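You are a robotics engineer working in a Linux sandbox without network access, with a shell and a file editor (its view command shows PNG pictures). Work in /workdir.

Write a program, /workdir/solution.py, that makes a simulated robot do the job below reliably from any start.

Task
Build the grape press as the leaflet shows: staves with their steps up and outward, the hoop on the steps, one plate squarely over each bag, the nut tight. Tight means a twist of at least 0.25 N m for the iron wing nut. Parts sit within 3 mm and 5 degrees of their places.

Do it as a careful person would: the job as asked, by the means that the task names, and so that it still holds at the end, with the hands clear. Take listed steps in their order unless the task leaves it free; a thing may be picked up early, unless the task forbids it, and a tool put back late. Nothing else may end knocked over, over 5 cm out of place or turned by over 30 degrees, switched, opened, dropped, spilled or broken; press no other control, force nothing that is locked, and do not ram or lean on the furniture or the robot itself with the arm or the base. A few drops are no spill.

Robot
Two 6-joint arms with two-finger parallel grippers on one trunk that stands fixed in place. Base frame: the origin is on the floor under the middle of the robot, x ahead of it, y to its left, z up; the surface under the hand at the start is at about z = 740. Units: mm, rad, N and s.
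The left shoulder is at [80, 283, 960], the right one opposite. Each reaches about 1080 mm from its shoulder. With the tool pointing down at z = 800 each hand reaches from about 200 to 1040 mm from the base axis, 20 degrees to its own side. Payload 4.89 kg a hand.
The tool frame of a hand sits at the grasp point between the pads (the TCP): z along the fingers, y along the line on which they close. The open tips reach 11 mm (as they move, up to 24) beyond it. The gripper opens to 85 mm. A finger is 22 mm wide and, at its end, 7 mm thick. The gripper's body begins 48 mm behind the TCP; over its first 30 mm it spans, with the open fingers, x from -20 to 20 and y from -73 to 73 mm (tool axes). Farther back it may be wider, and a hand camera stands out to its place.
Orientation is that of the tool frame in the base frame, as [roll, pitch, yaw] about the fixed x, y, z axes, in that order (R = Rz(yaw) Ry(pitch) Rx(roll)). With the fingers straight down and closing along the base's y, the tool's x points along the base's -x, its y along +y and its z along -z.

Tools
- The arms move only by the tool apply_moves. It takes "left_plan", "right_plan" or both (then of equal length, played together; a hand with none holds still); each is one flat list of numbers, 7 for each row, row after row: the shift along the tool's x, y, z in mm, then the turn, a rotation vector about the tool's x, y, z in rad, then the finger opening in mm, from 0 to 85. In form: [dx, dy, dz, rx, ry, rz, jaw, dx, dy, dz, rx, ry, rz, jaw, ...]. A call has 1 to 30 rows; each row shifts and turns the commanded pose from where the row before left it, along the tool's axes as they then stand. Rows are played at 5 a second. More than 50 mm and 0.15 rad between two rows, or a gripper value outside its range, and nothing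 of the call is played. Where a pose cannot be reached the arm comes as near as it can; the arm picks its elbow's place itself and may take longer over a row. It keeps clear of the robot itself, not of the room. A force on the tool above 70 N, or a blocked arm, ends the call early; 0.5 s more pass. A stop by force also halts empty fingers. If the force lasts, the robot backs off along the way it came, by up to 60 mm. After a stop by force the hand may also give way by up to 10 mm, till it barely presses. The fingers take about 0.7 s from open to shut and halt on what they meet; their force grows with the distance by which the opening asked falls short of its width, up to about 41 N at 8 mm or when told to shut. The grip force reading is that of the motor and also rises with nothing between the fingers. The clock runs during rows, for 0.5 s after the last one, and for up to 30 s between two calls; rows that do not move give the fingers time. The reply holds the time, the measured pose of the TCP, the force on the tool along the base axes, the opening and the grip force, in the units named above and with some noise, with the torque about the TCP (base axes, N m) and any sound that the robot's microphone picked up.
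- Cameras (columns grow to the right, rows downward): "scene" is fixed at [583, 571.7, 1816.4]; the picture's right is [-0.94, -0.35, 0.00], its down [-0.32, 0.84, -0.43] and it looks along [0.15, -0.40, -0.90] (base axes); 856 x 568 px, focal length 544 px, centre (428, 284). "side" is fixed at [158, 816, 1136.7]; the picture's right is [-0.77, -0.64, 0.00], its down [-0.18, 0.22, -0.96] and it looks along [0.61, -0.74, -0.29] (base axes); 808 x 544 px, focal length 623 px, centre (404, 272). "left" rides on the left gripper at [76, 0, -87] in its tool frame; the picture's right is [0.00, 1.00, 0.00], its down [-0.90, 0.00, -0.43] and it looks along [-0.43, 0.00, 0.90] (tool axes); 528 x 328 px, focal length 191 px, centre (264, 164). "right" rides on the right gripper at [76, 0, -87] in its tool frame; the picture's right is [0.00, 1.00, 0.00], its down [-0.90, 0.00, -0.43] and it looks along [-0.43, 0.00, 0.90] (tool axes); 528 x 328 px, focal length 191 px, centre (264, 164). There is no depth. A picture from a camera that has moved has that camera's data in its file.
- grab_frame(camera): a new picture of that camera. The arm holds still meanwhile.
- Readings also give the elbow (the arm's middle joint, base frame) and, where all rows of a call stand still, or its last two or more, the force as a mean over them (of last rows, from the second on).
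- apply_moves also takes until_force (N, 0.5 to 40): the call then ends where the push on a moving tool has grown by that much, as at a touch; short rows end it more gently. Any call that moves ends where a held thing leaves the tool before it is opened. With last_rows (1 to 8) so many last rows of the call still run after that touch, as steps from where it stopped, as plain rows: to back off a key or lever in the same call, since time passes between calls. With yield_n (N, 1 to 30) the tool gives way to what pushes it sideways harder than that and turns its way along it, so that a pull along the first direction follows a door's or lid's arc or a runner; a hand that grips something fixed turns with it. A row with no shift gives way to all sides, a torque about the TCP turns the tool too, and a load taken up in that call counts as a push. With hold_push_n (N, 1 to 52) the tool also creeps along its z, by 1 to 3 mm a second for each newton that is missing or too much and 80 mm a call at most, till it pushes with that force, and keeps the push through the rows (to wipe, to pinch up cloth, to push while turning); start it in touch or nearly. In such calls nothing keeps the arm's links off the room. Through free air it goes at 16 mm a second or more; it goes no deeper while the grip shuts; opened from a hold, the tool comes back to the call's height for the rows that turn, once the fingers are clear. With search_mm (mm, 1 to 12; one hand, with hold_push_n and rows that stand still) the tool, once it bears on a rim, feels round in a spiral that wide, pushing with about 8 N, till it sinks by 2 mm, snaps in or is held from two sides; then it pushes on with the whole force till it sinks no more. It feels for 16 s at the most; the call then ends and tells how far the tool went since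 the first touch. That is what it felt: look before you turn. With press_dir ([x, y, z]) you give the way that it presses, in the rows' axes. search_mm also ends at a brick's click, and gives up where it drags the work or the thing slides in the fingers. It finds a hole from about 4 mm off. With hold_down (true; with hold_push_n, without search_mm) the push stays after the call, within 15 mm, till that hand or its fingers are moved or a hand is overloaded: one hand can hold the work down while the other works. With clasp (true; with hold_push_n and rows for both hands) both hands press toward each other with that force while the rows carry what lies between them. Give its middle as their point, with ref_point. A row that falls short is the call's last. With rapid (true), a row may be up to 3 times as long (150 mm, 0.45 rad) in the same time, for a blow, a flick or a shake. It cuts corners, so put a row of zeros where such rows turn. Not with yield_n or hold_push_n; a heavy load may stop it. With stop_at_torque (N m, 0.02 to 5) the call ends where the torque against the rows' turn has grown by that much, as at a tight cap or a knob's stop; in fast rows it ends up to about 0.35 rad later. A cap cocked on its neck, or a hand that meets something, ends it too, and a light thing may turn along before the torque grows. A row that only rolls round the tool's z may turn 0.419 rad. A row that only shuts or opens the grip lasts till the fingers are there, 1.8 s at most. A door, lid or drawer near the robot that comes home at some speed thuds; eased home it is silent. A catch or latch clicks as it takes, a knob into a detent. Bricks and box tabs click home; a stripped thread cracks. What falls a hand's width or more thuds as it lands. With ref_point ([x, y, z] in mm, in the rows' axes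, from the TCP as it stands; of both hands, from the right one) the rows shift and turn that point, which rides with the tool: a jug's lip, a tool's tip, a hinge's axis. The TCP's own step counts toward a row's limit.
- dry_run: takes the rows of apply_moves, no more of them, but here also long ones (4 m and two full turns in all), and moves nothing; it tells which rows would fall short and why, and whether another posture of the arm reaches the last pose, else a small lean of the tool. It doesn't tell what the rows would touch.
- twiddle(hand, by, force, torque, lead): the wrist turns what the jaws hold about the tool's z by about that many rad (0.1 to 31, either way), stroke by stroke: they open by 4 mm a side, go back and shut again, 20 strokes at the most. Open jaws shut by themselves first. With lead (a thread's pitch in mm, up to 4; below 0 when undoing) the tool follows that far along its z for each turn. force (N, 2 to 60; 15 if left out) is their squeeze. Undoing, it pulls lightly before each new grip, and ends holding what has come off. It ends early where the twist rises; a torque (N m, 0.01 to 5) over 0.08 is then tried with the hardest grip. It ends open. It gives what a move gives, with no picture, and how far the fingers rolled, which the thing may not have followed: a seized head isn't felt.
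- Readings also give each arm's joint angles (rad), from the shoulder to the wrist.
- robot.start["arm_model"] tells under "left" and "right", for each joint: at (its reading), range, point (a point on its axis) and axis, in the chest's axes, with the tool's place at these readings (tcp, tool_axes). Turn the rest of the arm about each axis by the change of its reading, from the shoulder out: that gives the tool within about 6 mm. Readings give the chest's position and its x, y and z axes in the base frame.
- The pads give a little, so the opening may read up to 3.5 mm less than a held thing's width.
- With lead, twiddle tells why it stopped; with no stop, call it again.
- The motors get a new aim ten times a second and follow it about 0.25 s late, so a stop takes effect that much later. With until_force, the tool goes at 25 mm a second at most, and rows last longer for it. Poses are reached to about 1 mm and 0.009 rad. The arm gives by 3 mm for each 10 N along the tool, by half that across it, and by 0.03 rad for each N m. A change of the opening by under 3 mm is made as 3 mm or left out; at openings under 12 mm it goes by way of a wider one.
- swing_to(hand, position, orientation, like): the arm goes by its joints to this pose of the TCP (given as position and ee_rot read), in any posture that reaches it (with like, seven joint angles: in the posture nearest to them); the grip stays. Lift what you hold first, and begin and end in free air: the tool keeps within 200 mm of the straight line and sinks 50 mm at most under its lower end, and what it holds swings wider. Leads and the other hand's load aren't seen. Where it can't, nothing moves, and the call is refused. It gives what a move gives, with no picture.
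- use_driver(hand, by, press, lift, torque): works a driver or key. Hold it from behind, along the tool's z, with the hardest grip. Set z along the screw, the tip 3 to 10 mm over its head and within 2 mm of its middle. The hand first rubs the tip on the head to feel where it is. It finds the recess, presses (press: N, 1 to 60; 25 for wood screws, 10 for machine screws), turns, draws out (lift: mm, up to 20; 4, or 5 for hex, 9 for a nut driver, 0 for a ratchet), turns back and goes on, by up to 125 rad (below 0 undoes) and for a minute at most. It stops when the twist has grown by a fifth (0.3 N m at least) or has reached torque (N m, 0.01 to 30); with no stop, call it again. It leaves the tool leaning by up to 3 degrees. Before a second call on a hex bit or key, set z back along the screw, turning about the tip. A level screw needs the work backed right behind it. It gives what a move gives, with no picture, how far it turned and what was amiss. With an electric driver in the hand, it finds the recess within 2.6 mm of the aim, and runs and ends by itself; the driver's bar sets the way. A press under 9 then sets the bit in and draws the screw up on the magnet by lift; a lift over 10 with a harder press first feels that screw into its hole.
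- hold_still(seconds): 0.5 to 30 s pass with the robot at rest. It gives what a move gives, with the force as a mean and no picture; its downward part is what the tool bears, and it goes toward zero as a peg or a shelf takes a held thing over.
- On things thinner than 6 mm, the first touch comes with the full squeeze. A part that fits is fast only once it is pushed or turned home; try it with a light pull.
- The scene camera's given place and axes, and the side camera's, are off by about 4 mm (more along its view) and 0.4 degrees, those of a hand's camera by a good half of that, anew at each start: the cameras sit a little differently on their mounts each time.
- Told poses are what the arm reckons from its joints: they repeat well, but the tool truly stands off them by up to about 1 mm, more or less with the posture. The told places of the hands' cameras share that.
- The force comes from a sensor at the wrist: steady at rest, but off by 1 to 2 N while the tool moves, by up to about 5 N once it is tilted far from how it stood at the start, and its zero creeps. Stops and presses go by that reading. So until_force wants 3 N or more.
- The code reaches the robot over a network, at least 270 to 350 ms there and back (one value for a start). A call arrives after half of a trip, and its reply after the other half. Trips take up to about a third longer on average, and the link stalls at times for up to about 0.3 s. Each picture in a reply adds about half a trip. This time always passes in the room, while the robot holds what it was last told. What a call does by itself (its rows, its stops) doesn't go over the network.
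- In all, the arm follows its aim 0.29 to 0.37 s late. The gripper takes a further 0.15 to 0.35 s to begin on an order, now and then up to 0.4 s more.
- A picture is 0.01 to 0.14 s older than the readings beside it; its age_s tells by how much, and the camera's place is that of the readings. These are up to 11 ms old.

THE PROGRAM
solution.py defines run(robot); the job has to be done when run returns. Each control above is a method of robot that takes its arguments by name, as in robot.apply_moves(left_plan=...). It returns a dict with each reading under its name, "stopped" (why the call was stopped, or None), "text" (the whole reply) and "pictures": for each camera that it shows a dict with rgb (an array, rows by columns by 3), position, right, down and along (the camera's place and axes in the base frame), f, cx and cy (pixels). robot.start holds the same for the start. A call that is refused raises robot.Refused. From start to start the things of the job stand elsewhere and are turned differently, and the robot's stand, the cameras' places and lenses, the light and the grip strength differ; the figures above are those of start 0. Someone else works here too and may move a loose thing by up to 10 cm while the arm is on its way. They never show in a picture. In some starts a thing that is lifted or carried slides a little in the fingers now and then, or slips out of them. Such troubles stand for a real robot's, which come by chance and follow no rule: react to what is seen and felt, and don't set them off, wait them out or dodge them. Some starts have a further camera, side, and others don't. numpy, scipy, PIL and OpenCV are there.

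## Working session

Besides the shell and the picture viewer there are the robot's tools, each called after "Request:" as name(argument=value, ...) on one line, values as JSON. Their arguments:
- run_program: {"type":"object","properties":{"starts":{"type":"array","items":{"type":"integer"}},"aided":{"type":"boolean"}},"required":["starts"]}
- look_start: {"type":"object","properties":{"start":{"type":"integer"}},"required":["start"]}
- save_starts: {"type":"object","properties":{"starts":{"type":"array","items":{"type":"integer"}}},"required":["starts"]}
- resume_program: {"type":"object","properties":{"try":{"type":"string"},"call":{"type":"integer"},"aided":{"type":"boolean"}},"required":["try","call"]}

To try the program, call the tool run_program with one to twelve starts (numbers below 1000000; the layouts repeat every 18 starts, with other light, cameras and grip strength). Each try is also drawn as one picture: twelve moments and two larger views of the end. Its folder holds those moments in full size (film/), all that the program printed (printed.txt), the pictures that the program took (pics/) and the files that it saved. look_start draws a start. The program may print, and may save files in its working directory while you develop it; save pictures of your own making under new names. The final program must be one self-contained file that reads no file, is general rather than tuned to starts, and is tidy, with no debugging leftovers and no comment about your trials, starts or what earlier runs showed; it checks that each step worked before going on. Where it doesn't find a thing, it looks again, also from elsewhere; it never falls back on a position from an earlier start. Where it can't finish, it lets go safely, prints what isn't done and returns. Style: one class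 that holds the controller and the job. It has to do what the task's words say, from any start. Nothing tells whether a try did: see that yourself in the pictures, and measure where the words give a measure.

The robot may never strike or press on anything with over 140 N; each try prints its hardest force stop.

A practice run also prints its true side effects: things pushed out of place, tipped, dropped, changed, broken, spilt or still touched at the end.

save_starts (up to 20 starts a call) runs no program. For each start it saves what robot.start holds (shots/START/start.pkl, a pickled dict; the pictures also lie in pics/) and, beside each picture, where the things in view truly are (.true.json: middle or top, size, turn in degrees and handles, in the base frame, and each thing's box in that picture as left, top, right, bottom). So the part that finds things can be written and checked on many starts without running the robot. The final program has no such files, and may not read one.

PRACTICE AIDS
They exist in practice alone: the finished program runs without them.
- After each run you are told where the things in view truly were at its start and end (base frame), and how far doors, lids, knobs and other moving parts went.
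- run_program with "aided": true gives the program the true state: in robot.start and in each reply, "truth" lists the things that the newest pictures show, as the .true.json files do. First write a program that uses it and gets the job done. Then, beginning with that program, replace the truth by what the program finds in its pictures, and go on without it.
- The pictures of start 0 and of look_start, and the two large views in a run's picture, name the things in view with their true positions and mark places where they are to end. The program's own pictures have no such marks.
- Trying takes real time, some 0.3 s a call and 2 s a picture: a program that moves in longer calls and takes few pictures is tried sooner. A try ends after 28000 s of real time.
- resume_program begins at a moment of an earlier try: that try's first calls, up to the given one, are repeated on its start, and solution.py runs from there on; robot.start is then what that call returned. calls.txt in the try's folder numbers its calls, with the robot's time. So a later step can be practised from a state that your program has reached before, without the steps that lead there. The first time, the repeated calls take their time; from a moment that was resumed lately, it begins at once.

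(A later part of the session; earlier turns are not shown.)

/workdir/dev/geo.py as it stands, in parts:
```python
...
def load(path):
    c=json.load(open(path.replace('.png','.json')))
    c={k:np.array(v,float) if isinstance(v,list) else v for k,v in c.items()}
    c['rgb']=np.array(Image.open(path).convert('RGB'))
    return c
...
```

View /workdir/pics/m.png

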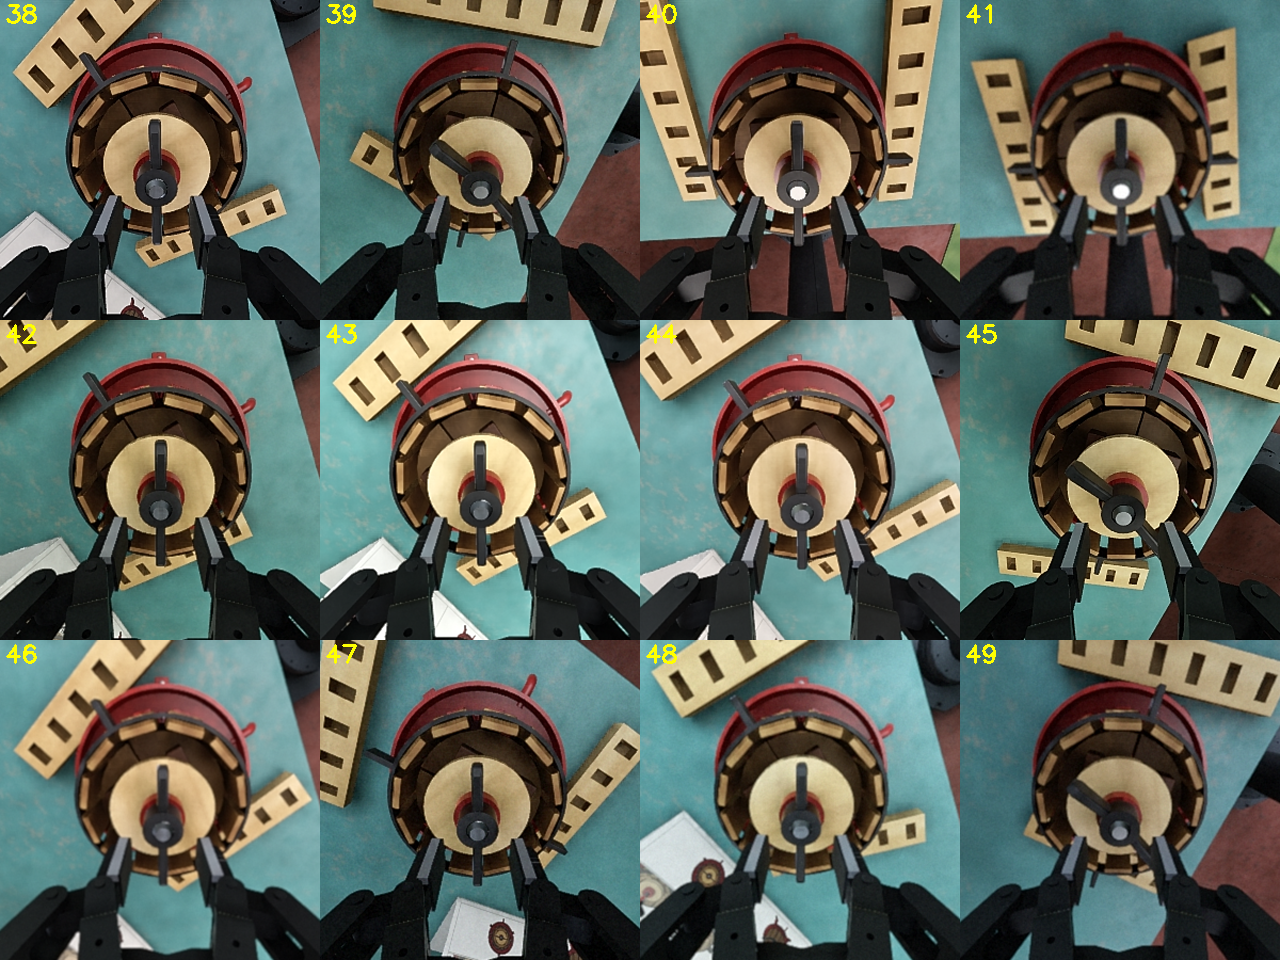

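```bash
cd /workdir; cmp solution.py runs/033_start38/solution.py && echo same; grep -n "#" solution.py | grep -v "# -----" | cut -c1-140; grep -n "open(\|pickle\|truth\|import " solution.py; cat src/b_vision.py | grep -v '#D$' | sed -n 1,160p
```

```text
same
26:# The press, in heights over the table and distances from the spindle.
222:        # The space that things may fill while they are not found yet.
261:# How many pixels away an edge is looked for, round by round of a fit.
534:            # A stave that lies on a rack is redder than it.
676:    # Turned farther inward, the arm meets the trunk or the other arm.
819:# The hoop slides down its last bit by itself, as the inner finger stays over the staves.
821:# How many there are, where to cut them for the search, the yaws to try, the merit that a find
822:# needs, and how much lower a part may hang when it has slid in the fingers.
948:        # Across wall and lug, so that the hoop's weight can't turn it between the pads.
1131:# Where a hand looks from: ahead of the press, to its own side, over the table, and its yaw.
1150:        # The move whose hand is at a part; the same move while the hand holds that part.
1152:        # Whether the parts in the press may have been knocked since they were last seen.
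1423:        # Both arms must agree on where the press is.
1489:            # These two are the same either way up.
1696:        # The pads bring the part to the middle between them.
1709:            # Slid down to its bevelled end, a stave tips towards a pad.
7:import itertools
8:from collections import Counter
9:from contextlib import suppress
10:from functools import lru_cache
11:from types import SimpleNamespace as Record
13:import cv2
14:import numpy as np
15:from numpy.linalg import inv, norm
16:from scipy.sparse.csgraph import dijkstra
17:from scipy.spatial import ConvexHull
18:from scipy.spatial.transform import Rotation


# ---------------------------------------------------------------- pictures

# How many pixels away an edge is looked for, round by round of a fit.
WIDE, NEAR, FINE = (9, 6, 4, 2.5, 1.5, 1.5), (6, 4, 2.5, 1.5, 1.5), (2.5, 1.5, 1.5)


def ramp(value, low, high):
    return np.clip((value - low) / (high - low), 0, 1)


def colour_maps(rgb):
    """For each colour of the scene, how much each pixel has it, from 0 to 1."""
    logs = np.log(cv2.GaussianBlur(rgb.astype(np.float32), (0, 0), 0.7) + 8)
    red, blue = logs[..., 0] - logs[..., 1], logs[..., 2] - logs[..., 1]
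    light, hue, chroma = logs.mean(axis=2), np.degrees(np.arctan2(blue, red)), np.hypot(red, blue)

    def hues(low, high):
        return ramp(hue, low - 6, low + 6) * ramp(hue, high + 6, high - 6)

    dip = cv2.morphologyEx(light, cv2.MORPH_BLACKHAT, np.ones((9, 9)))
    iron = np.maximum(ramp(light, 4.45, 4.1), ramp(dip, 0.15, 0.45)) * ramp(red, 0.32, 0.14)
    return {
        "table": ramp(red, -0.1, -0.22) * ramp(np.abs(blue), 0.3, 0.2) * (1 - iron),
        "red": hues(-16, 14) * ramp(chroma, 0.3, 0.5),
        "wood": hues(-88, -42) * ramp(chroma, 0.14, 0.28),
        "bar": hues(-46, -16) * ramp(chroma, 0.2, 0.35) * ramp(light, 4.9, 4.6),
        "purple": hues(12, 100) * ramp(chroma, 0.04, 0.14),
        "iron": iron * ramp(blue, 0.5, 0.3),
        "white": ramp(light, 4.7, 5.0) * ramp(chroma, 0.2, 0.12),
        "blue": hues(110, 150) * ramp(chroma, 0.4, 0.6),
    }


def make_view(picture):
    """A picture made ready for fitting; free marks the pixels that may be used."""
    pose = frame(picture["position"])
    axes = np.column_stack([picture["right"], picture["down"], picture["along"]])
    pose[:3, :3] = Rotation.from_matrix(axes).as_matrix()
    rgb = np.asarray(picture["rgb"])
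    return Record(pose=pose, told=pose, focal=picture["f"], maps=colour_maps(rgb),
                  centre=np.array([picture["cx"], picture["cy"]]) - 0.5,
                  image=cv2.GaussianBlur(rgb.astype(np.float32), (0, 0), 0.5),
                  free=np.pad(np.ones(np.array(rgb.shape[:2]) - 4, np.float32), 2))


def project(view, points, camera=None):
    camera = view.pose if camera is None else camera
    seen = (points - camera[:3, 3]) @ camera[:3, :3]
    return view.centre + view.focal * seen[..., :2] / np.maximum(seen[..., 2:], 1)


def sample(image, pixels):
    """The image's values at a list or a grid of pixel positions; 0 outside of it."""
    grid = np.clip(pixels, -9, 9999).astype(np.float32).reshape(len(pixels), -1, 2)
    return cv2.remap(image, grid, None, cv2.INTER_LINEAR).reshape(pixels.shape[:-1]
                                                                  + image.shape[2:])


def mask_out(view, mask, solids, margin):
    """Clears the pixels of the mask that these solids cover."""
    for solid in solids:
        if ((solid - view.pose[:3, 3]) @ view.pose[:3, 2]).min() > 5:
            pixels = np.clip(project(view, solid), -9999, 9999).round().astype(np.int32)
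            cv2.fillConvexPoly(mask, cv2.convexHull(pixels), 0)
            cv2.polylines(mask, [cv2.convexHull(pixels)], True, 0, 2 * margin + 1)


def unexplained(view, things):
    """The view without the pixels that known things account for."""
    rest = Record(**vars(view))
    rest.free = view.free.copy()
    for thing in things:
        mask_out(view, rest.free, [apply(thing.pose, solid) for solid in thing.shape.solids], 1)
    return rest


def in_sight(eye, points, things):
    """Which points are hidden from the eye by none of the things."""
    seen = np.ones(len(points), bool)
    for thing in things:
        rays = points - eye
        middle = apply(thing.pose, thing.shape.middle) - eye
        share = np.clip(rays @ middle / (rays * rays).sum(axis=1), 0, 1)
        near = seen & (norm(rays * share[:, None] - middle, axis=1) < thing.shape.radius)
        if near.any():
            back = inv(thing.pose)
            seen[near] = ~hides(thing.shape, apply(back, points[near]), apply(back, eye))
    return seen


def match_edges(view, thing, others, reach):
    """Pairs the thing's visible edge points with the picture's edges within reach pixels."""
    edges, pose = thing.shape.edges, thing.pose
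    eye = apply(inv(pose), view.pose[:3, 3])
    rays = (eye - edges.points) / norm(eye - edges.points, axis=1, keepdims=True)
    first, second = (edges.first * rays).sum(axis=1), (edges.second * rays).sum(axis=1)
    outline = (first * second < 0) & ~edges.nook
    inner = np.where(edges.nook, np.maximum(first, second) > 0.1,
                     edges.sharp & (np.minimum(first, second) > 0.05))
    chosen = np.flatnonzero(outline | inner)
    nudged = edges.points + 0.15 * edges.out
    if len(chosen):
        chosen = chosen[sample(view.free, project(view, apply(pose, nudged[chosen]))) > 0.99]
    chosen = chosen[in_sight(view.pose[:3, 3], apply(pose, nudged[chosen]), [thing] + others)]
    outline = outline[chosen]
    outline[outline] = ~hides(thing.shape, (nudged - 300 * rays)[chosen[outline]], eye)
    if reach > 3:
        chosen, outline = chosen[outline], outline[outline]
    if len(chosen) < 4:
        return None
    points = edges.points[chosen]
    pixels = project(view, apply(pose, points))
    along = project(view, apply(pose, points + edges.tangents[chosen])) - pixels
    length = norm(along, axis=1)
    along /= length[:, None] + 1e-9
    normals = along[:, ::-1] * (-1, 1)
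    outward = project(view, apply(pose, points + edges.out[chosen])) - pixels
    normals *= np.where((outward * normals).sum(axis=1) < 0, -1, 1)[:, None]

    steps = np.arange(-reach - 1, reach + 1.01, 0.5)
    grid = pixels[:, None] + steps[:, None] * normals[:, None]
    profile = sum(sample(view.image, grid + side * along[:, None]) for side in (-0.8, 0, 0.8)) / 3
    slope = norm(profile[:, 2:] - profile[:, :-2], axis=2)
    before, here, after = slope[:, :-2], slope[:, 1:-1], slope[:, 2:]
    grid, steps = grid[:, 2:-2], steps[2:-2]
    own = np.minimum(sum(view.maps[colour] for colour in set(thing.shape.colours)), 1)
    maps = np.dstack([own, view.maps["table"]])
    inside, outside = (sample(maps, grid + side * normals[:, None]).T for side in (-1.5, 2))
    border = np.maximum(inside[0] * (1 - 0.7 * outside[0]), 0.4 * (1 - inside[1]) * outside[1])
    fitting = np.where(outline[:, None], 0.03 + border.T, 1)
    score = (here * fitting * (here >= before) * (here > after) * np.exp(-(steps / reach) ** 2)
             * (sample(view.free, grid) > 0.99))
    best = np.arange(len(points)), score.argmax(axis=1)
    bend = np.minimum(before[best] - 2 * here[best] + after[best], -1e-6)
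    offsets = steps[best[1]] + 0.5 * np.clip(0.5 * (before[best] - after[best]) / bend, -1, 1)
    strength = ramp(here[best], 3, 18) * (score[best] > 0) * ramp(fitting[best], 0.03, 0.25)
    cover = np.minimum(1, length * 2)
    return Record(view=view, thing=thing, points=points, normals=normals, cover=cover,
                  targets=pixels + offsets[:, None] * normals, weights=strength * np.sqrt(cover),
                  outline=outline, hit=(np.abs(offsets) < 1) & (strength > 0.2))


def misfit(match, pose, camera=None):
    pixels = project(match.view, apply(pose, match.points), camera)
    return ((pixels - match.targets) * match.normals).sum(axis=1) * match.weights


def robust_solve(residuals, values, scale):
    """Values, expected to be about 1 at most, that bring most residuals within the scale."""
    here, unit = residuals(values), np.eye(len(values))
    slopes = np.column_stack([residuals(values + 0.01 * way) - here for way in unit]) / 0.01
    change = np.zeros(len(values))
    for _ in range(8):
        weighted = slopes.T / (1 + ((here + slopes @ change) / scale) ** 2)
        change = -np.linalg.solve(weighted @ slopes + unit, weighted @ here + values)
    return values + change
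```

Request:
run_program(starts=[50,51,52,53,54,55,1002,20473,31415,271828,555557,918273])

```text
start 50: the program ran to its end; ended at 1311 s after 526 calls; force stops 0; side effects: none; picture: runs/034_start50/film.png
truly, at the start (base frame, mm): stave middle [591.0, 260.0, 796.0], turned 167.0 degrees; stave middle [636.0, 249.0, 796.0], turned 167.0 degrees; stave middle [681.0, 239.0, 796.0], turned 167.0 degrees; stave middle [726.0, 228.0, 796.0], turned 167.0 degrees; stave middle [770.0, 217.0, 796.0], turned 167.0 degrees; stave middle [815.0, 207.0, 796.0], turned 167.0 degrees; stave middle [550.0, -87.0, 796.0], turned -174.0 degrees; stave middle [596.0, -83.0, 796.0], turned -174.0 degrees; stave middle [642.0, -78.0, 796.0], turned -174.0 degrees; stave middle [687.0, -73.0, 796.0], turned -174.0 degrees; stave middle [733.0, -68.0, 796.0], turned -174.0 degrees; stave middle [779.0, -63.0, 796.0], turned -174.0 degrees; iron hoop middle [788.0, 430.0, 748.0], turned -94.0 degrees; grape bag middle [603.0, 496.0, 765.0], turned 89.0 degrees; half plate middle [694.0, -209.0, 759.0], turned -107.0 degrees; grape bag middle [587.0, -238.0, 765.0], turned 76.0 degrees
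truly, at the end (base frame, mm): stave middle [680.0, 174.0, 835.0], turned 105.0 degrees; stave middle [627.0, 81.0, 835.0], turned -165.0 degrees; stave middle [627.0, 119.0, 835.0], turned 165.0 degrees; stave middle [774.0, 119.0, 835.0], turned 15.0 degrees; stave middle [754.0, 154.0, 835.0], turned 45.0 degrees; stave middle [719.0, 174.0, 835.0], turned 75.0 degrees; stave middle [680.0, 26.0, 835.0], turned -105.0 degrees; stave middle [646.0, 46.0, 835.0], turned -135.0 degrees; stave middle [646.0, 154.0, 835.0], turned 135.0 degrees; stave middle [719.0, 26.0, 835.0], turned -75.0 degrees; stave middle [754.0, 46.0, 835.0], turned -45.0 degrees; stave middle [773.0, 81.0, 835.0], turned -15.0 degrees; iron hoop middle [700.0, 100.0, 871.0], turned -90.0 degrees; grape bag middle [740.0, 100.0, 810.0], turned -90.0 degrees; half plate middle [735.0, 100.0, 854.0], turned -90.0 degrees; grape bag middle [660.0, 100.0, 810.0], turned 90.0 degrees
Trying again, as the block slipped out of the fingers.
The press is built and the nut is tight.

start 51: the program ran to its end; ended at 1398 s after 548 calls; force stops 0; side effects: none; picture: runs/034_start51/film.png
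truly, at the start (base frame, mm): stave middle [667.0, 285.0, 796.0], turned 161.0 degrees; stave middle [711.0, 270.0, 796.0], turned 161.0 degrees; stave middle [754.0, 254.0, 796.0], turned 161.0 degrees; stave middle [798.0, 239.0, 796.0], turned 161.0 degrees; stave middle [841.0, 224.0, 796.0], turned 161.0 degrees; stave middle [884.0, 208.0, 796.0], turned 161.0 degrees; stave middle [568.0, -74.0, 796.0], turned 164.0 degrees; stave middle [612.0, -87.0, 796.0], turned 164.0 degrees; stave middle [657.0, -99.0, 796.0], turned 164.0 degrees; stave middle [701.0, -112.0, 796.0], turned 164.0 degrees; stave middle [745.0, -124.0, 796.0], turned 164.0 degrees; stave middle [789.0, -137.0, 796.0], turned 164.0 degrees; iron hoop middle [754.0, 518.0, 748.0], turned 165.0 degrees; grape bag middle [554.0, 417.0, 765.0], turned -99.0 degrees; half plate middle [751.0, -471.0, 759.0], turned -180.0 degrees; grape bag middle [593.0, -276.0, 765.0], turned 118.0 degrees
truly, at the end (base frame, mm): stave middle [720.0, 124.0, 835.0], turned 75.0 degrees; stave middle [626.0, 30.0, 835.0], turned -165.0 degrees; stave middle [626.0, 69.0, 835.0], turned 165.0 degrees; stave middle [774.0, 70.0, 835.0], turned 15.0 degrees; stave middle [754.0, 104.0, 835.0], turned 45.0 degrees; stave middle [680.0, 124.0, 835.0], turned 105.0 degrees; stave middle [681.0, -24.0, 835.0], turned -105.0 degrees; stave middle [646.0, -4.0, 835.0], turned -135.0 degrees; stave middle [646.0, 104.0, 835.0], turned 135.0 degrees; stave middle [720.0, -24.0, 835.0], turned -75.0 degrees; stave middle [754.0, -4.0, 835.0], turned -46.0 degrees; stave middle [774.0, 31.0, 835.0], turned -15.0 degrees; iron hoop middle [700.0, 50.0, 871.0], turned 90.0 degrees; grape bag middle [739.0, 51.0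, 810.0], turned -90.0 degrees; half plate middle [734.0, 50.0, 854.0], turned -90.0 degrees; grape bag middle [660.0, 51.0, 810.0], turned 90.0 degrees
Trying again, as the bag is not where it was.
Trying again, as the stave slipped out of the fingers.
The press is built and the nut is tight.

start 52: the program ran to its end; ended at 1286 s after 498 calls; force stops 0; side effects: none; picture: runs/034_start52/film.png
truly, at the start (base frame, mm): stave middle [575.0, 169.0, 796.0], turned -180.0 degrees; stave middle [621.0, 170.0, 796.0], turned -180.0 degrees; stave middle [667.0, 170.0, 796.0], turned -180.0 degrees; stave middle [713.0, 170.0, 796.0], turned -180.0 degrees; stave middle [759.0, 170.0, 796.0], turned -180.0 degrees; stave middle [805.0, 170.0, 796.0], turned -180.0 degrees; stave middle [540.0, -161.0, 796.0], turned -168.0 degrees; stave middle [585.0, -152.0, 796.0], turned -168.0 degrees; stave middle [630.0, -143.0, 796.0], turned -168.0 degrees; stave middle [675.0, -133.0, 796.0], turned -168.0 degrees; stave middle [720.0, -124.0, 796.0], turned -168.0 degrees; stave middle [765.0, -114.0, 796.0], turned -168.0 degrees; iron hoop middle [703.0, 444.0, 748.0], turned 152.0 degrees; grape bag middle [505.0, 251.0, 765.0], turned -82.0 degrees; half plate middle [537.0, -284.0, 759.0], turned -88.0 degrees; grape bag middle [505.0, -447.0, 765.0], turned -72.0 degrees
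truly, at the end (base frame, mm): stave middle [670.0, 74.0, 835.0], turned 75.0 degrees; stave middle [576.0, -20.0, 835.0], turned -165.0 degrees; stave middle [576.0, 19.0, 835.0], turned 165.0 degrees; stave middle [703.0, 53.0, 835.0], turned 46.0 degrees; stave middle [723.0, 19.0, 835.0], turned 15.0 degrees; stave middle [630.0, 74.0, 835.0], turned 105.0 degrees; stave middle [630.0, -73.0, 835.0], turned -105.0 degrees; stave middle [596.0, -54.0, 835.0], turned -135.0 degrees; stave middle [596.0, 54.0, 835.0], turned 135.0 degrees; stave middle [669.0, -74.0, 835.0], turned -75.0 degrees; stave middle [704.0, -53.0, 835.0], turned -45.0 degrees; stave middle [724.0, -20.0, 835.0], turned -15.0 degrees; iron hoop middle [650.0, -1.0, 872.0], turned 90.0 degrees; grape bag middle [690.0, 0.0, 810.0], turned -90.0 degrees; half plate middle [684.0, 0.0, 854.0], turned -90.0 degrees; grape bag middle [610.0, 0.0, 810.0], turned 90.0 degrees
Trying again, as the bag is not where it was.
The press is built and the nut is tight.

start 53: the program ran to its end; ended at 1210 s after 497 calls; force stops 0; side effects: none; picture: runs/034_start53/film.png
truly, at the start (base frame, mm): stave middle [551.0, 227.0, 796.0], turned 180.0 degrees; stave middle [597.0, 226.0, 796.0], turned 180.0 degrees; stave middle [643.0, 226.0, 796.0], turned 180.0 degrees; stave middle [689.0, 226.0, 796.0], turned 180.0 degrees; stave middle [735.0, 225.0, 796.0], turned 180.0 degrees; stave middle [781.0, 225.0, 796.0], turned 180.0 degrees; stave middle [568.0, -118.0, 796.0], turned 175.0 degrees; stave middle [614.0, -122.0, 796.0], turned 175.0 degrees; stave middle [660.0, -126.0, 796.0], turned 175.0 degrees; stave middle [706.0, -131.0, 796.0], turned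 175.0 degrees; stave middle [752.0, -135.0, 796.0], turned 175.0 degrees; stave middle [797.0, -139.0, 796.0], turned 175.0 degrees; iron hoop middle [727.0, 418.0, 748.0], turned -11.0 degrees; grape bag middle [539.0, 432.0, 765.0], turned 62.0 degrees; half plate middle [701.0, -263.0, 759.0], turned -94.0 degrees; grape bag middle [541.0, -254.0, 765.0], turned -91.0 degrees
truly, at the end (base frame, mm): stave middle [680.0, 124.0, 835.0], turned 105.0 degrees; stave middle [627.0, 30.0, 835.0], turned -165.0 degrees; stave middle [626.0, 69.0, 835.0], turned 165.0 degrees; stave middle [719.0, 124.0, 835.0], turned 75.0 degrees; stave middle [754.0, 104.0, 835.0], turned 45.0 degrees; stave middle [774.0, 69.0, 835.0], turned 15.0 degrees; stave middle [680.0, -24.0, 835.0], turned -105.0 degrees; stave middle [646.0, -4.0, 835.0], turned -135.0 degrees; stave middle [646.0, 104.0, 835.0], turned 135.0 degrees; stave middle [720.0, -24.0, 835.0], turned -75.0 degrees; stave middle [754.0, -4.0, 835.0], turned -44.0 degrees; stave middle [774.0, 30.0, 835.0], turned -14.0 degrees; iron hoop middle [700.0, 50.0, 871.0], turned -90.0 degrees; grape bag middle [660.0, 50.0, 810.0], turned 88.0 degrees; half plate middle [734.0, 50.0, 854.0], turned -91.0 degrees; grape bag middle [740.0, 50.0, 810.0], turned -90.0 degrees
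The press is built and the nut is tight.

start 54: the program ran to its end; ended at 1181 s after 484 calls; force stops 0; side effects: none; picture: runs/034_start54/film.png
truly, at the start (base frame, mm): stave middle [689.0, 220.0, 796.0], turned 165.0 degrees; stave middle [733.0, 208.0, 796.0], turned 165.0 degrees; stave middle [778.0, 196.0, 796.0], turned 165.0 degrees; stave middle [822.0, 183.0, 796.0], turned 165.0 degrees; stave middle [867.0, 171.0, 796.0], turned 165.0 degrees; stave middle [911.0, 159.0, 796.0], turned 165.0 degrees; stave middle [650.0, -191.0, 796.0], turned -154.0 degrees; stave middle [691.0, -170.0, 796.0], turned -154.0 degrees; stave middle [732.0, -150.0, 796.0], turned -154.0 degrees; stave middle [774.0, -129.0, 796.0], turned -154.0 degrees; stave middle [815.0, -109.0, 796.0], turned -154.0 degrees; stave middle [856.0, -88.0, 796.0], turned -154.0 degrees; iron hoop middle [768.0, 419.0, 748.0], turned -21.0 degrees; grape bag middle [587.0, 307.0, 765.0], turned 79.0 degrees; half plate middle [878.0, -325.0, 759.0], turned -21.0 degrees; grape bag middle [656.0, -400.0, 765.0], turned -96.0 degrees
truly, at the end (base frame, mm): stave middle [730.0, 73.0, 835.0], turned 105.0 degrees; stave middle [696.0, 53.0, 835.0], turned 134.0 degrees; stave middle [804.0, 54.0, 835.0], turned 45.0 degrees; stave middle [770.0, 73.0, 835.0], turned 75.0 degrees; stave middle [677.0, -20.0, 835.0], turned -166.0 degrees; stave middle [677.0, 19.0, 835.0], turned 165.0 degrees; stave middle [770.0, -73.0, 835.0], turned -75.0 degrees; stave middle [731.0, -74.0, 835.0], turned -105.0 degrees; stave middle [696.0, -54.0, 835.0], turned -135.0 degrees; stave middle [824.0, -20.0, 835.0], turned -15.0 degrees; stave middle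 [824.0, 20.0, 835.0], turned 15.0 degrees; stave middle [804.0, -54.0, 835.0], turned -45.0 degrees; iron hoop middle [751.0, -1.0, 872.0], turned -90.0 degrees; grape bag middle [710.0, 0.0, 810.0], turned 90.0 degrees; half plate middle [785.0, 0.0, 854.0], turned -90.0 degrees; grape bag middle [790.0, 1.0, 810.0], turned -90.0 degrees
The press is built and the nut is tight.

start 55: the program ran to its end; ended at 1313 s after 526 calls; force stops 0; side effects: none; picture: runs/034_start55/film.png
truly, at the start (base frame, mm): stave middle [765.0, 281.0, 796.0], turned 158.0 degrees; stave middle [808.0, 264.0, 796.0], turned 158.0 degrees; stave middle [851.0, 246.0, 796.0], turned 158.0 degrees; stave middle [893.0, 229.0, 796.0], turned 158.0 degrees; stave middle [936.0, 212.0, 796.0], turned 158.0 degrees; stave middle [979.0, 195.0, 796.0], turned 158.0 degrees; stave middle [642.0, -48.0, 796.0], turned -179.0 degrees; stave middle [688.0, -47.0, 796.0], turned -179.0 degrees; stave middle [734.0, -46.0, 796.0], turned -179.0 degrees; stave middle [780.0, -45.0, 796.0], turned -179.0 degrees; stave middle [826.0, -44.0, 796.0], turned -179.0 degrees; stave middle [872.0, -43.0, 796.0], turned -179.0 degrees; iron hoop middle [851.0, 476.0, 748.0], turned -111.0 degrees; grape bag middle [668.0, 212.0, 765.0], turned -82.0 degrees; half plate middle [771.0, -223.0, 759.0], turned -89.0 degrees; grape bag middle [641.0, -194.0, 765.0], turned -92.0 degrees
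truly, at the end (base frame, mm): stave middle [854.0, 154.0, 835.0], turned 45.0 degrees; stave middle [874.0, 119.0, 835.0], turned 15.0 degrees; stave middle [820.0, 174.0, 835.0], turned 75.0 degrees; stave middle [874.0, 81.0, 835.0], turned -15.0 degrees; stave middle [727.0, 80.0, 835.0], turned -165.0 degrees; stave middle [726.0, 119.0, 835.0], turned 165.0 degrees; stave middle [746.0, 46.0, 835.0], turned -135.0 degrees; stave middle [746.0, 154.0, 835.0], turned 135.0 degrees; stave middle [781.0, 26.0, 835.0], turned -105.0 degrees; stave middle [820.0, 27.0, 835.0], turned -76.0 degrees; stave middle [854.0, 46.0, 835.0], turned -45.0 degrees; stave middle [780.0, 174.0, 835.0], turned 105.0 degrees; iron hoop middle [801.0, 100.0, 872.0], turned -90.0 degrees; grape bag middle [840.0, 101.0, 810.0], turned -90.0 degrees; half plate middle [834.0, 100.0, 854.0], turned -90.0 degrees; grape bag middle [760.0, 100.0, 810.0], turned 89.0 degrees
The press is built and the nut is tight.

start 1002: the program ran to its end; ended at 1238 s after 491 calls; force stops 0; side effects: none; picture: runs/034_start1002/film.png
truly, at the start (base frame, mm): stave middle [586.0, 172.0, 796.0], turned 167.0 degrees; stave middle [631.0, 161.0, 796.0], turned 167.0 degrees; stave middle [676.0, 151.0, 796.0], turned 167.0 degrees; stave middle [720.0, 140.0, 796.0], turned 167.0 degrees; stave middle [765.0, 129.0, 796.0], turned 167.0 degrees; stave middle [810.0, 119.0, 796.0], turned 167.0 degrees; stave middle [543.0, -157.0, 796.0], turned 176.0 degrees; stave middle [589.0, -160.0, 796.0], turned 176.0 degrees; stave middle [635.0, -163.0, 796.0], turned 176.0 degrees; stave middle [681.0, -166.0, 796.0], turned 176.0 degrees; stave middle [726.0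, -169.0, 796.0], turned 176.0 degrees; stave middle [772.0, -172.0, 796.0], turned 176.0 degrees; iron hoop middle [747.0, 466.0, 748.0], turned -180.0 degrees; grape bag middle [655.0, 284.0, 765.0], turned -7.0 degrees; half plate middle [653.0, -316.0, 759.0], turned -86.0 degrees; grape bag middle [635.0, -496.0, 765.0], turned 7.0 degrees
truly, at the end (base frame, mm): stave middle [680.0, 74.0, 835.0], turned 105.0 degrees; stave middle [626.0, -20.0, 835.0], turned -165.0 degrees; stave middle [626.0, 19.0, 835.0], turned 164.0 degrees; stave middle [774.0, 19.0, 835.0], turned 15.0 degrees; stave middle [754.0, 53.0, 835.0], turned 45.0 degrees; stave middle [720.0, 74.0, 835.0], turned 75.0 degrees; stave middle [681.0, -74.0, 835.0], turned -105.0 degrees; stave middle [646.0, -54.0, 835.0], turned -135.0 degrees; stave middle [646.0, 54.0, 835.0], turned 135.0 degrees; stave middle [720.0, -74.0, 835.0], turned -75.0 degrees; stave middle [754.0, -54.0, 835.0], turned -45.0 degrees; stave middle [774.0, -20.0, 835.0], turned -15.0 degrees; iron hoop middle [700.0, 0.0, 871.0], turned 90.0 degrees; grape bag middle [660.0, 0.0, 810.0], turned 90.0 degrees; half plate middle [666.0, 0.0, 854.0], turned 90.0 degrees; grape bag middle [740.0, 0.0, 810.0], turned -92.0 degrees
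The press is built and the nut is tight.

start 20473: the program ran to its end; ended at 1238 s after 489 calls; force stops 0; side effects: none; picture: runs/034_start20473/film.png
truly, at the start (base frame, mm): stave middle [613.0, 229.0, 796.0], turned -180.0 degrees; stave middle [659.0, 229.0, 796.0], turned -180.0 degrees; stave middle [705.0, 229.0, 796.0], turned -180.0 degrees; stave middle [751.0, 229.0, 796.0], turned -180.0 degrees; stave middle [797.0, 229.0, 796.0], turned -180.0 degrees; stave middle [843.0, 229.0, 796.0], turned -180.0 degrees; stave middle [545.0, -102.0, 796.0], turned 179.0 degrees; stave middle [591.0, -103.0, 796.0], turned 179.0 degrees; stave middle [637.0, -103.0, 796.0], turned 179.0 degrees; stave middle [683.0, -104.0, 796.0], turned 179.0 degrees; stave middle [729.0, -104.0, 796.0], turned 179.0 degrees; stave middle [775.0, -105.0, 796.0], turned 179.0 degrees; iron hoop middle [781.0, 427.0, 748.0], turned -67.0 degrees; grape bag middle [572.0, 354.0, 765.0], turned 122.0 degrees; half plate middle [728.0, -227.0, 759.0], turned 107.0 degrees; grape bag middle [599.0, -405.0, 765.0], turned 81.0 degrees
truly, at the end (base frame, mm): stave middle [680.0, 123.0, 835.0], turned 105.0 degrees; stave middle [626.0, 30.0, 835.0], turned -165.0 degrees; stave middle [626.0, 69.0, 835.0], turned 165.0 degrees; stave middle [719.0, 124.0, 835.0], turned 75.0 degrees; stave middle [773.0, 70.0, 835.0], turned 15.0 degrees; stave middle [754.0, 104.0, 835.0], turned 45.0 degrees; stave middle [681.0, -24.0, 835.0], turned -105.0 degrees; stave middle [646.0, -4.0, 835.0], turned -135.0 degrees; stave middle [646.0, 104.0, 835.0], turned 135.0 degrees; stave middle [720.0, -24.0, 835.0], turned -75.0 degrees; stave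 middle [754.0, -4.0, 835.0], turned -44.0 degrees; stave middle [773.0, 31.0, 835.0], turned -15.0 degrees; iron hoop middle [700.0, 50.0, 872.0], turned -90.0 degrees; grape bag middle [740.0, 51.0, 810.0], turned -90.0 degrees; half plate middle [666.0, 50.0, 854.0], turned 90.0 degrees; grape bag middle [660.0, 50.0, 810.0], turned 90.0 degrees
The press is built and the nut is tight.

start 31415: the program ran to its end; ended at 1600 s after 610 calls; force stops 0; side effects: none; picture: runs/034_start31415/film.png
truly, at the start (base frame, mm): stave middle [497.0, 153.0, 796.0], turned -180.0 degrees; stave middle [543.0, 153.0, 796.0], turned -180.0 degrees; stave middle [589.0, 153.0, 796.0], turned -180.0 degrees; stave middle [635.0, 153.0, 796.0], turned -180.0 degrees; stave middle [681.0, 154.0, 796.0], turned -180.0 degrees; stave middle [727.0, 154.0, 796.0], turned -180.0 degrees; stave middle [518.0, -167.0, 796.0], turned -168.0 degrees; stave middle [563.0, -158.0, 796.0], turned -168.0 degrees; stave middle [608.0, -148.0, 796.0], turned -168.0 degrees; stave middle [653.0, -138.0, 796.0], turned -168.0 degrees; stave middle [698.0, -128.0, 796.0], turned -168.0 degrees; stave middle [742.0, -118.0, 796.0], turned -168.0 degrees; iron hoop middle [702.0, 343.0, 748.0], turned 1.0 degrees; grape bag middle [840.0, 34.0, 765.0], turned 60.0 degrees; half plate middle [605.0, -316.0, 759.0], turned -91.0 degrees; grape bag middle [522.0, -306.0, 765.0], turned -79.0 degrees
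truly, at the end (base frame, mm): stave middle [630.0, 74.0, 835.0], turned 105.0 degrees; stave middle [577.0, -20.0, 835.0], turned -165.0 degrees; stave middle [576.0, 20.0, 835.0], turned 165.0 degrees; stave middle [670.0, 74.0, 835.0], turned 75.0 degrees; stave middle [704.0, 54.0, 835.0], turned 45.0 degrees; stave middle [723.0, 19.0, 835.0], turned 15.0 degrees; stave middle [630.0, -74.0, 835.0], turned -105.0 degrees; stave middle [596.0, -54.0, 835.0], turned -135.0 degrees; stave middle [596.0, 54.0, 835.0], turned 135.0 degrees; stave middle [670.0, -74.0, 835.0], turned -75.0 degrees; stave middle [704.0, -54.0, 835.0], turned -45.0 degrees; stave middle [724.0, -20.0, 835.0], turned -15.0 degrees; iron hoop middle [650.0, 0.0, 871.0], turned -90.0 degrees; grape bag middle [691.0, 1.0, 810.0], turned -90.0 degrees; half plate middle [616.0, 0.0, 854.0], turned 90.0 degrees; grape bag middle [610.0, 0.0, 810.0], turned 88.0 degrees
Trying again, as the bag slipped out of the fingers.
Trying again, as the nut slipped out of the fingers.
Trying again, as the nut is nowhere to be seen.
The press is built and the nut is tight.

start 271828: the program ran to its end; ended at 1680 s after 613 calls; force stops 0; side effects: none; picture: runs/034_start271828/film.png
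truly, at the start (base frame, mm): stave middle [499.0, 175.0, 796.0], turned -167.0 degrees; stave middle [544.0, 186.0, 796.0], turned -167.0 degrees; stave middle [589.0, 196.0, 796.0], turned -167.0 degrees; stave middle [633.0, 207.0, 796.0], turned -167.0 degrees; stave middle [678.0, 218.0, 796.0], turned -167.0 degrees; stave middle [723.0, 228.0, 796.0], turned -167.0 degrees; stave middle [556.0, -112.0, 796.0], turned -168.0 degrees; stave middle [601.0, -102.0, 796.0], turned -168.0 degrees; stave middle [646.0, -93.0, 796.0], turned -168.0 degrees; stave middle [691.0, -84.0, 796.0], turned -168.0 degrees; stave middle [736.0, -75.0, 796.0], turned -168.0 degrees; stave middle [781.0, -65.0, 796.0], turned -168.0 degrees; iron hoop middle [718.0, 398.0, 748.0], turned -174.0 degrees; grape bag middle [524.0, 365.0, 765.0], turned 72.0 degrees; half plate middle [662.0, -311.0, 759.0], turned 84.0 degrees; grape bag middle [548.0, -237.0, 765.0], turned -113.0 degrees
truly, at the end (base frame, mm): stave middle [630.0, 124.0, 835.0], turned 105.0 degrees; stave middle [576.0, 30.0, 835.0], turned -165.0 degrees; stave middle [577.0, 70.0, 835.0], turned 165.0 degrees; stave middle [670.0, 124.0, 835.0], turned 75.0 degrees; stave middle [724.0, 69.0, 835.0], turned 15.0 degrees; stave middle [704.0, 104.0, 835.0], turned 44.0 degrees; stave middle [631.0, -24.0, 835.0], turned -105.0 degrees; stave middle [596.0, -4.0, 835.0], turned -135.0 degrees; stave middle [597.0, 104.0, 835.0], turned 135.0 degrees; stave middle [670.0, -24.0, 835.0], turned -75.0 degrees; stave middle [703.0, -4.0, 835.0], turned -45.0 degrees; stave middle [724.0, 31.0, 835.0], turned -15.0 degrees; iron hoop middle [651.0, 50.0, 871.0], turned 90.0 degrees; grape bag middle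 [690.0, 49.0, 810.0], turned -91.0 degrees; half plate middle [684.0, 50.0, 854.0], turned -90.0 degrees; grape bag middle [610.0, 49.0, 810.0], turned 90.0 degrees
Trying again, as the block is nowhere to be seen.
The press is built and the nut is tight.

start 555557: the program ran to its end; ended at 1255 s after 497 calls; force stops 0; side effects: none; picture: runs/034_start555557/film.png
truly, at the start (base frame, mm): stave middle [497.0, 153.0, 796.0], turned -180.0 degrees; stave middle [543.0, 153.0, 796.0], turned -180.0 degrees; stave middle [589.0, 153.0, 796.0], turned -180.0 degrees; stave middle [635.0, 154.0, 796.0], turned -180.0 degrees; stave middle [681.0, 154.0, 796.0], turned -180.0 degrees; stave middle [727.0, 154.0, 796.0], turned -180.0 degrees; stave middle [518.0, -167.0, 796.0], turned -168.0 degrees; stave middle [563.0, -157.0, 796.0], turned -168.0 degrees; stave middle [608.0, -147.0, 796.0], turned -168.0 degrees; stave middle [653.0, -138.0, 796.0], turned -168.0 degrees; stave middle [698.0, -128.0, 796.0], turned -168.0 degrees; stave middle [742.0, -118.0, 796.0], turned -168.0 degrees; iron hoop middle [702.0, 343.0, 748.0], turned 1.0 degrees; grape bag middle [840.0, 34.0, 765.0], turned 60.0 degrees; half plate middle [605.0, -316.0, 759.0], turned -91.0 degrees; grape bag middle [522.0, -306.0, 765.0], turned -79.0 degrees
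truly, at the end (base frame, mm): stave middle [630.0, 73.0, 835.0], turned 105.0 degrees; stave middle [576.0, -20.0, 835.0], turned -165.0 degrees; stave middle [576.0, 19.0, 835.0], turned 165.0 degrees; stave middle [670.0, 73.0, 835.0], turned 74.0 degrees; stave middle [704.0, 54.0, 835.0], turned 45.0 degrees; stave middle [724.0, 19.0, 835.0], turned 15.0 degrees; stave middle [630.0, -74.0, 835.0], turned -105.0 degrees; stave middle [596.0, -54.0, 835.0], turned -135.0 degrees; stave middle [596.0, 54.0, 835.0], turned 135.0 degrees; stave middle [669.0, -74.0, 835.0], turned -74.0 degrees; stave middle [704.0, -54.0, 835.0], turned -45.0 degrees; stave middle [724.0, -20.0, 835.0], turned -15.0 degrees; iron hoop middle [651.0, -1.0, 872.0], turned -90.0 degrees; grape bag middle [690.0, 1.0, 810.0], turned -90.0 degrees; half plate middle [616.0, 0.0, 854.0], turned 90.0 degrees; grape bag middle [609.0, 1.0, 810.0], turned 89.0 degrees
The press is built and the nut is tight.

start 918273: the program ran to its end; ended at 1299 s after 499 calls; force stops 0; side effects: none; picture: runs/034_start918273/film.png
truly, at the start (base frame, mm): stave middle [595.0, 258.0, 796.0], turned 158.0 degrees; stave middle [637.0, 241.0, 796.0], turned 158.0 degrees; stave middle [680.0, 223.0, 796.0], turned 158.0 degrees; stave middle [722.0, 206.0, 796.0], turned 158.0 degrees; stave middle [765.0, 188.0, 796.0], turned 158.0 degrees; stave middle [807.0, 171.0, 796.0], turned 158.0 degrees; stave middle [559.0, -71.0, 796.0], turned -174.0 degrees; stave middle [605.0, -67.0, 796.0], turned -174.0 degrees; stave middle [650.0, -62.0, 796.0], turned -174.0 degrees; stave middle [696.0, -57.0, 796.0], turned -174.0 degrees; stave middle [742.0, -52.0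, 796.0], turned -174.0 degrees; stave middle [788.0, -47.0, 796.0], turned -174.0 degrees; iron hoop middle [693.0, 446.0, 748.0], turned -63.0 degrees; grape bag middle [508.0, 456.0, 765.0], turned -85.0 degrees; half plate middle [622.0, -262.0, 759.0], turned -96.0 degrees; grape bag middle [499.0, -249.0, 765.0], turned -93.0 degrees
truly, at the end (base frame, mm): stave middle [669.0, 174.0, 835.0], turned 75.0 degrees; stave middle [630.0, 174.0, 835.0], turned 105.0 degrees; stave middle [596.0, 46.0, 835.0], turned -135.0 degrees; stave middle [724.0, 80.0, 835.0], turned -15.0 degrees; stave middle [724.0, 120.0, 835.0], turned 15.0 degrees; stave middle [704.0, 154.0, 835.0], turned 45.0 degrees; stave middle [630.0, 26.0, 835.0], turned -105.0 degrees; stave middle [576.0, 80.0, 835.0], turned -165.0 degrees; stave middle [576.0, 119.0, 835.0], turned 165.0 degrees; stave middle [670.0, 26.0, 835.0], turned -75.0 degrees; stave middle [704.0, 46.0, 835.0], turned -45.0 degrees; stave middle [596.0, 153.0, 835.0], turned 136.0 degrees; iron hoop middle [649.0, 100.0, 871.0], turned -91.0 degrees; grape bag middle [691.0, 100.0, 810.0], turned -90.0 degrees; half plate middle [616.0, 100.0, 854.0], turned 90.0 degrees; grape bag middle [611.0, 100.0, 810.0], turned 90.0 degrees
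The press is built and the nut is tight.
```

```bash
cd /workdir; python - <<'E'
import glob,os,cv2,json,numpy as np
ims=[]
for s in (50,51,52,53,54,55,1002,20473,31415,271828,555557,918273):
    fs=sorted(glob.glob(f'runs/034_start{s}/pics/*.png'),key=lambda f:int(os.path.basename(f).split('_')[0]))
    im=cv2.imread(fs[-1]);im=cv2.resize(im[0:300,114:414],(320,320),interpolation=cv2.INTER_CUBIC)
    cv2.putText(im,str(s),(5,22),0,0.8,(0,255,255),2);ims.append(im)
cv2.imwrite('pics/m.png',np.vstack([np.hstack(ims[i:i+4]) for i in (0,4,8)]))
for s in (271828,31415):
    fs=sorted(glob.glob(f'runs/034_start{s}/pics/*.png'),key=lambda f:int(os.path.basename(f).split('_')[0]))
    print(s,len(fs))
    print(' '.join(os.path.basename(f)[:-4]+str(np.round(json.load(open(f[:-3]+'json'))['position']).astype(int).tolist()).replace(' ','') for f in fs[-72:-10]))
E
```

```text
271828 149
368_left[574,-42,1050] 374_left[575,-41,1047] 376_left[775,175,1034] 379_left[526,176,1033] 381_left[525,-74,1034] 383_left[775,-74,1033] 387_right[660,-288,941] 395_right[683,18,1099] 401_right[682,28,1037] 406_right[951,-31,928] 416_right[840,-22,929] 419_left[873,56,948] 429_left[616,66,1108] 435_left[617,45,1043] 439_right[909,-311,911] 446_right[724,50,1067] 453_right[722,50,1046] 456_left[824,19,1064] 458_left[682,224,1063] 460_left[476,82,1063] 462_left[618,-123,1063] 465_left[487,492,1097] 467_left[647,522,1127] 469_left[648,292,1127] 471_left[487,272,1097] 474_right[485,-392,1097] 476_right[645,-422,1127] 478_right[645,-192,1127] 480_right[485,-172,1098] 482_scene[969,967,1939] 484_left[816,156,1058] 486_left[582,245,1057] 488_left[492,12,1057] 490_left[794,-24,1057] 494_left[743,201,1064] 496_left[499,144,1064] 498_left[557,-100,1064] 500_left[800,-42,1063] 502_left[488,405,1098] 504_left[649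,437,1128] 506_left[649,206,1127] 508_left[489,187,1097] 511_right[487,-307,1098] 513_right[647,-337,1127] 516_right[647,-107,1128] 518_right[487,-87,1098] 520_scene[969,967,1939] 522_left[817,17,1056] 524_left[634,144,1089] 526_left[464,0,1058] 528_left[648,-167,1058] 531_left[713,215,1064] 534_left[485,114,1064] 536_left[587,-114,1063] 538_left[764,-84,1064] 541_right[609,-316,903] 548_right[649,125,1056] 554_right[648,126,1074] 558_left[650,-25,1062] 567_left[652,-26,1066] 575_left[650,-25,1063] 583_left[651,-26,1062]
31415 143
365_left[574,-91,1048] 369_right[774,124,1033] 371_right[523,125,1034] 373_right[524,-124,1034] 375_right[774,-125,1034] 378_right[648,-428,887] 385_right[682,-124,1047] 391_right[682,-145,982] 394_right[604,-320,949] 403_right[614,-16,1108] 409_right[614,4,1043] 412_right[818,-131,913] 420_right[573,1,1066] 426_right[574,0,1046] 429_right[653,-524,903] 440_right[723,-81,949] 442_right[517,-222,949] 444_right[659,-428,950] 446_right[864,-288,949] 449_left[488,442,1097] 452_left[647,473,1128] 454_left[648,242,1128] 456_left[488,221,1097] 459_right[485,-442,1097] 461_right[645,-471,1126] 463_right[646,-242,1128] 465_right[486,-222,1097] 467_scene[260,763,1476] 469_right[783,-104,949] 471_right[540,-162,949] 473_right[597,-404,949] 475_right[841,-348,949] 478_left[489,357,1097] 480_left[648,388,1127] 483_left[648,157,1127] 485_left[488,136,1098] 488_right[486,-357,1097] 490_right[647,-387,1126] 492_right[647,-156,1128] 494_right[487,-136,1098] 496_scene[260,763,1476] 498_right[722,-209,948] 500_right[494,-311,949] 502_right[596,-539,948] 504_right[824,-437,949] 507_right[774,125,1034] 509_right[524,126,1033] 512_right[524,-124,1034] 514_right[773,-125,1033] 516_right[717,-423,918] 526_right[644,-462,870] 528_right[692,-148,949] 530_right[477,-277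,949] 532_right[606,-492,949] 534_right[820,-363,949] 537_right[592,-372,903] 544_right[611,-66,1057] 550_right[611,-65,1074] 552_right[611,-66,1066] 561_right[610,-65,1065] 571_right[610,-65,1065] 579_right[612,-66,1063]
```

View /workdir/pics/m.png

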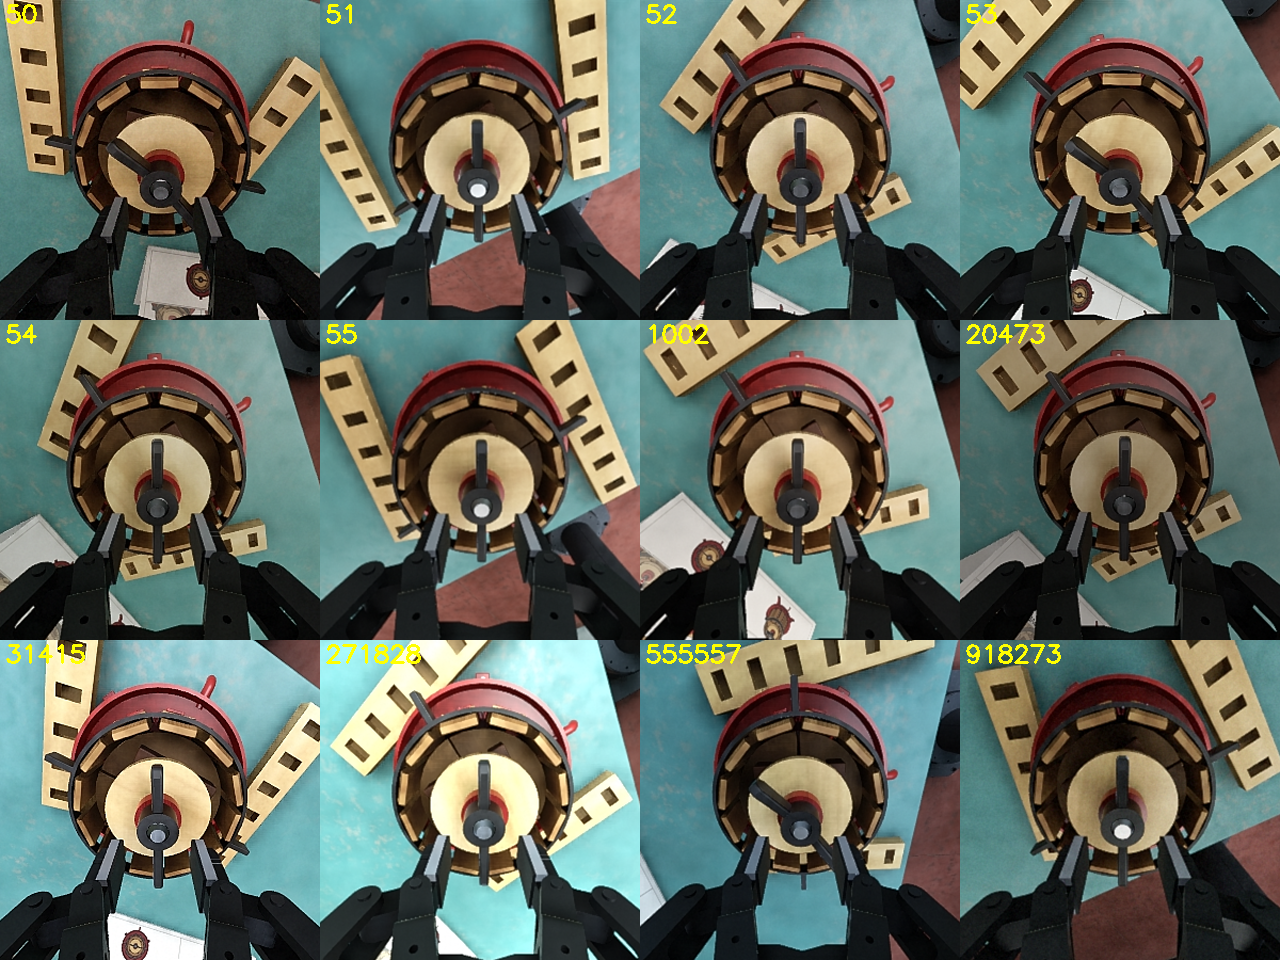

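```bash
cd /workdir && cmp solution.py dev/solution_033.py && echo same && python dev/lint.py; wc -l solution.py; grep -n "#D" solution.py | head; grep -n "open(\|pickle\|np.load\|truth" solution.py | head
```

```text
same
undefined set()
unused {'__init__', '_', 'run'}
unread fields set()
1975 solution.py
```

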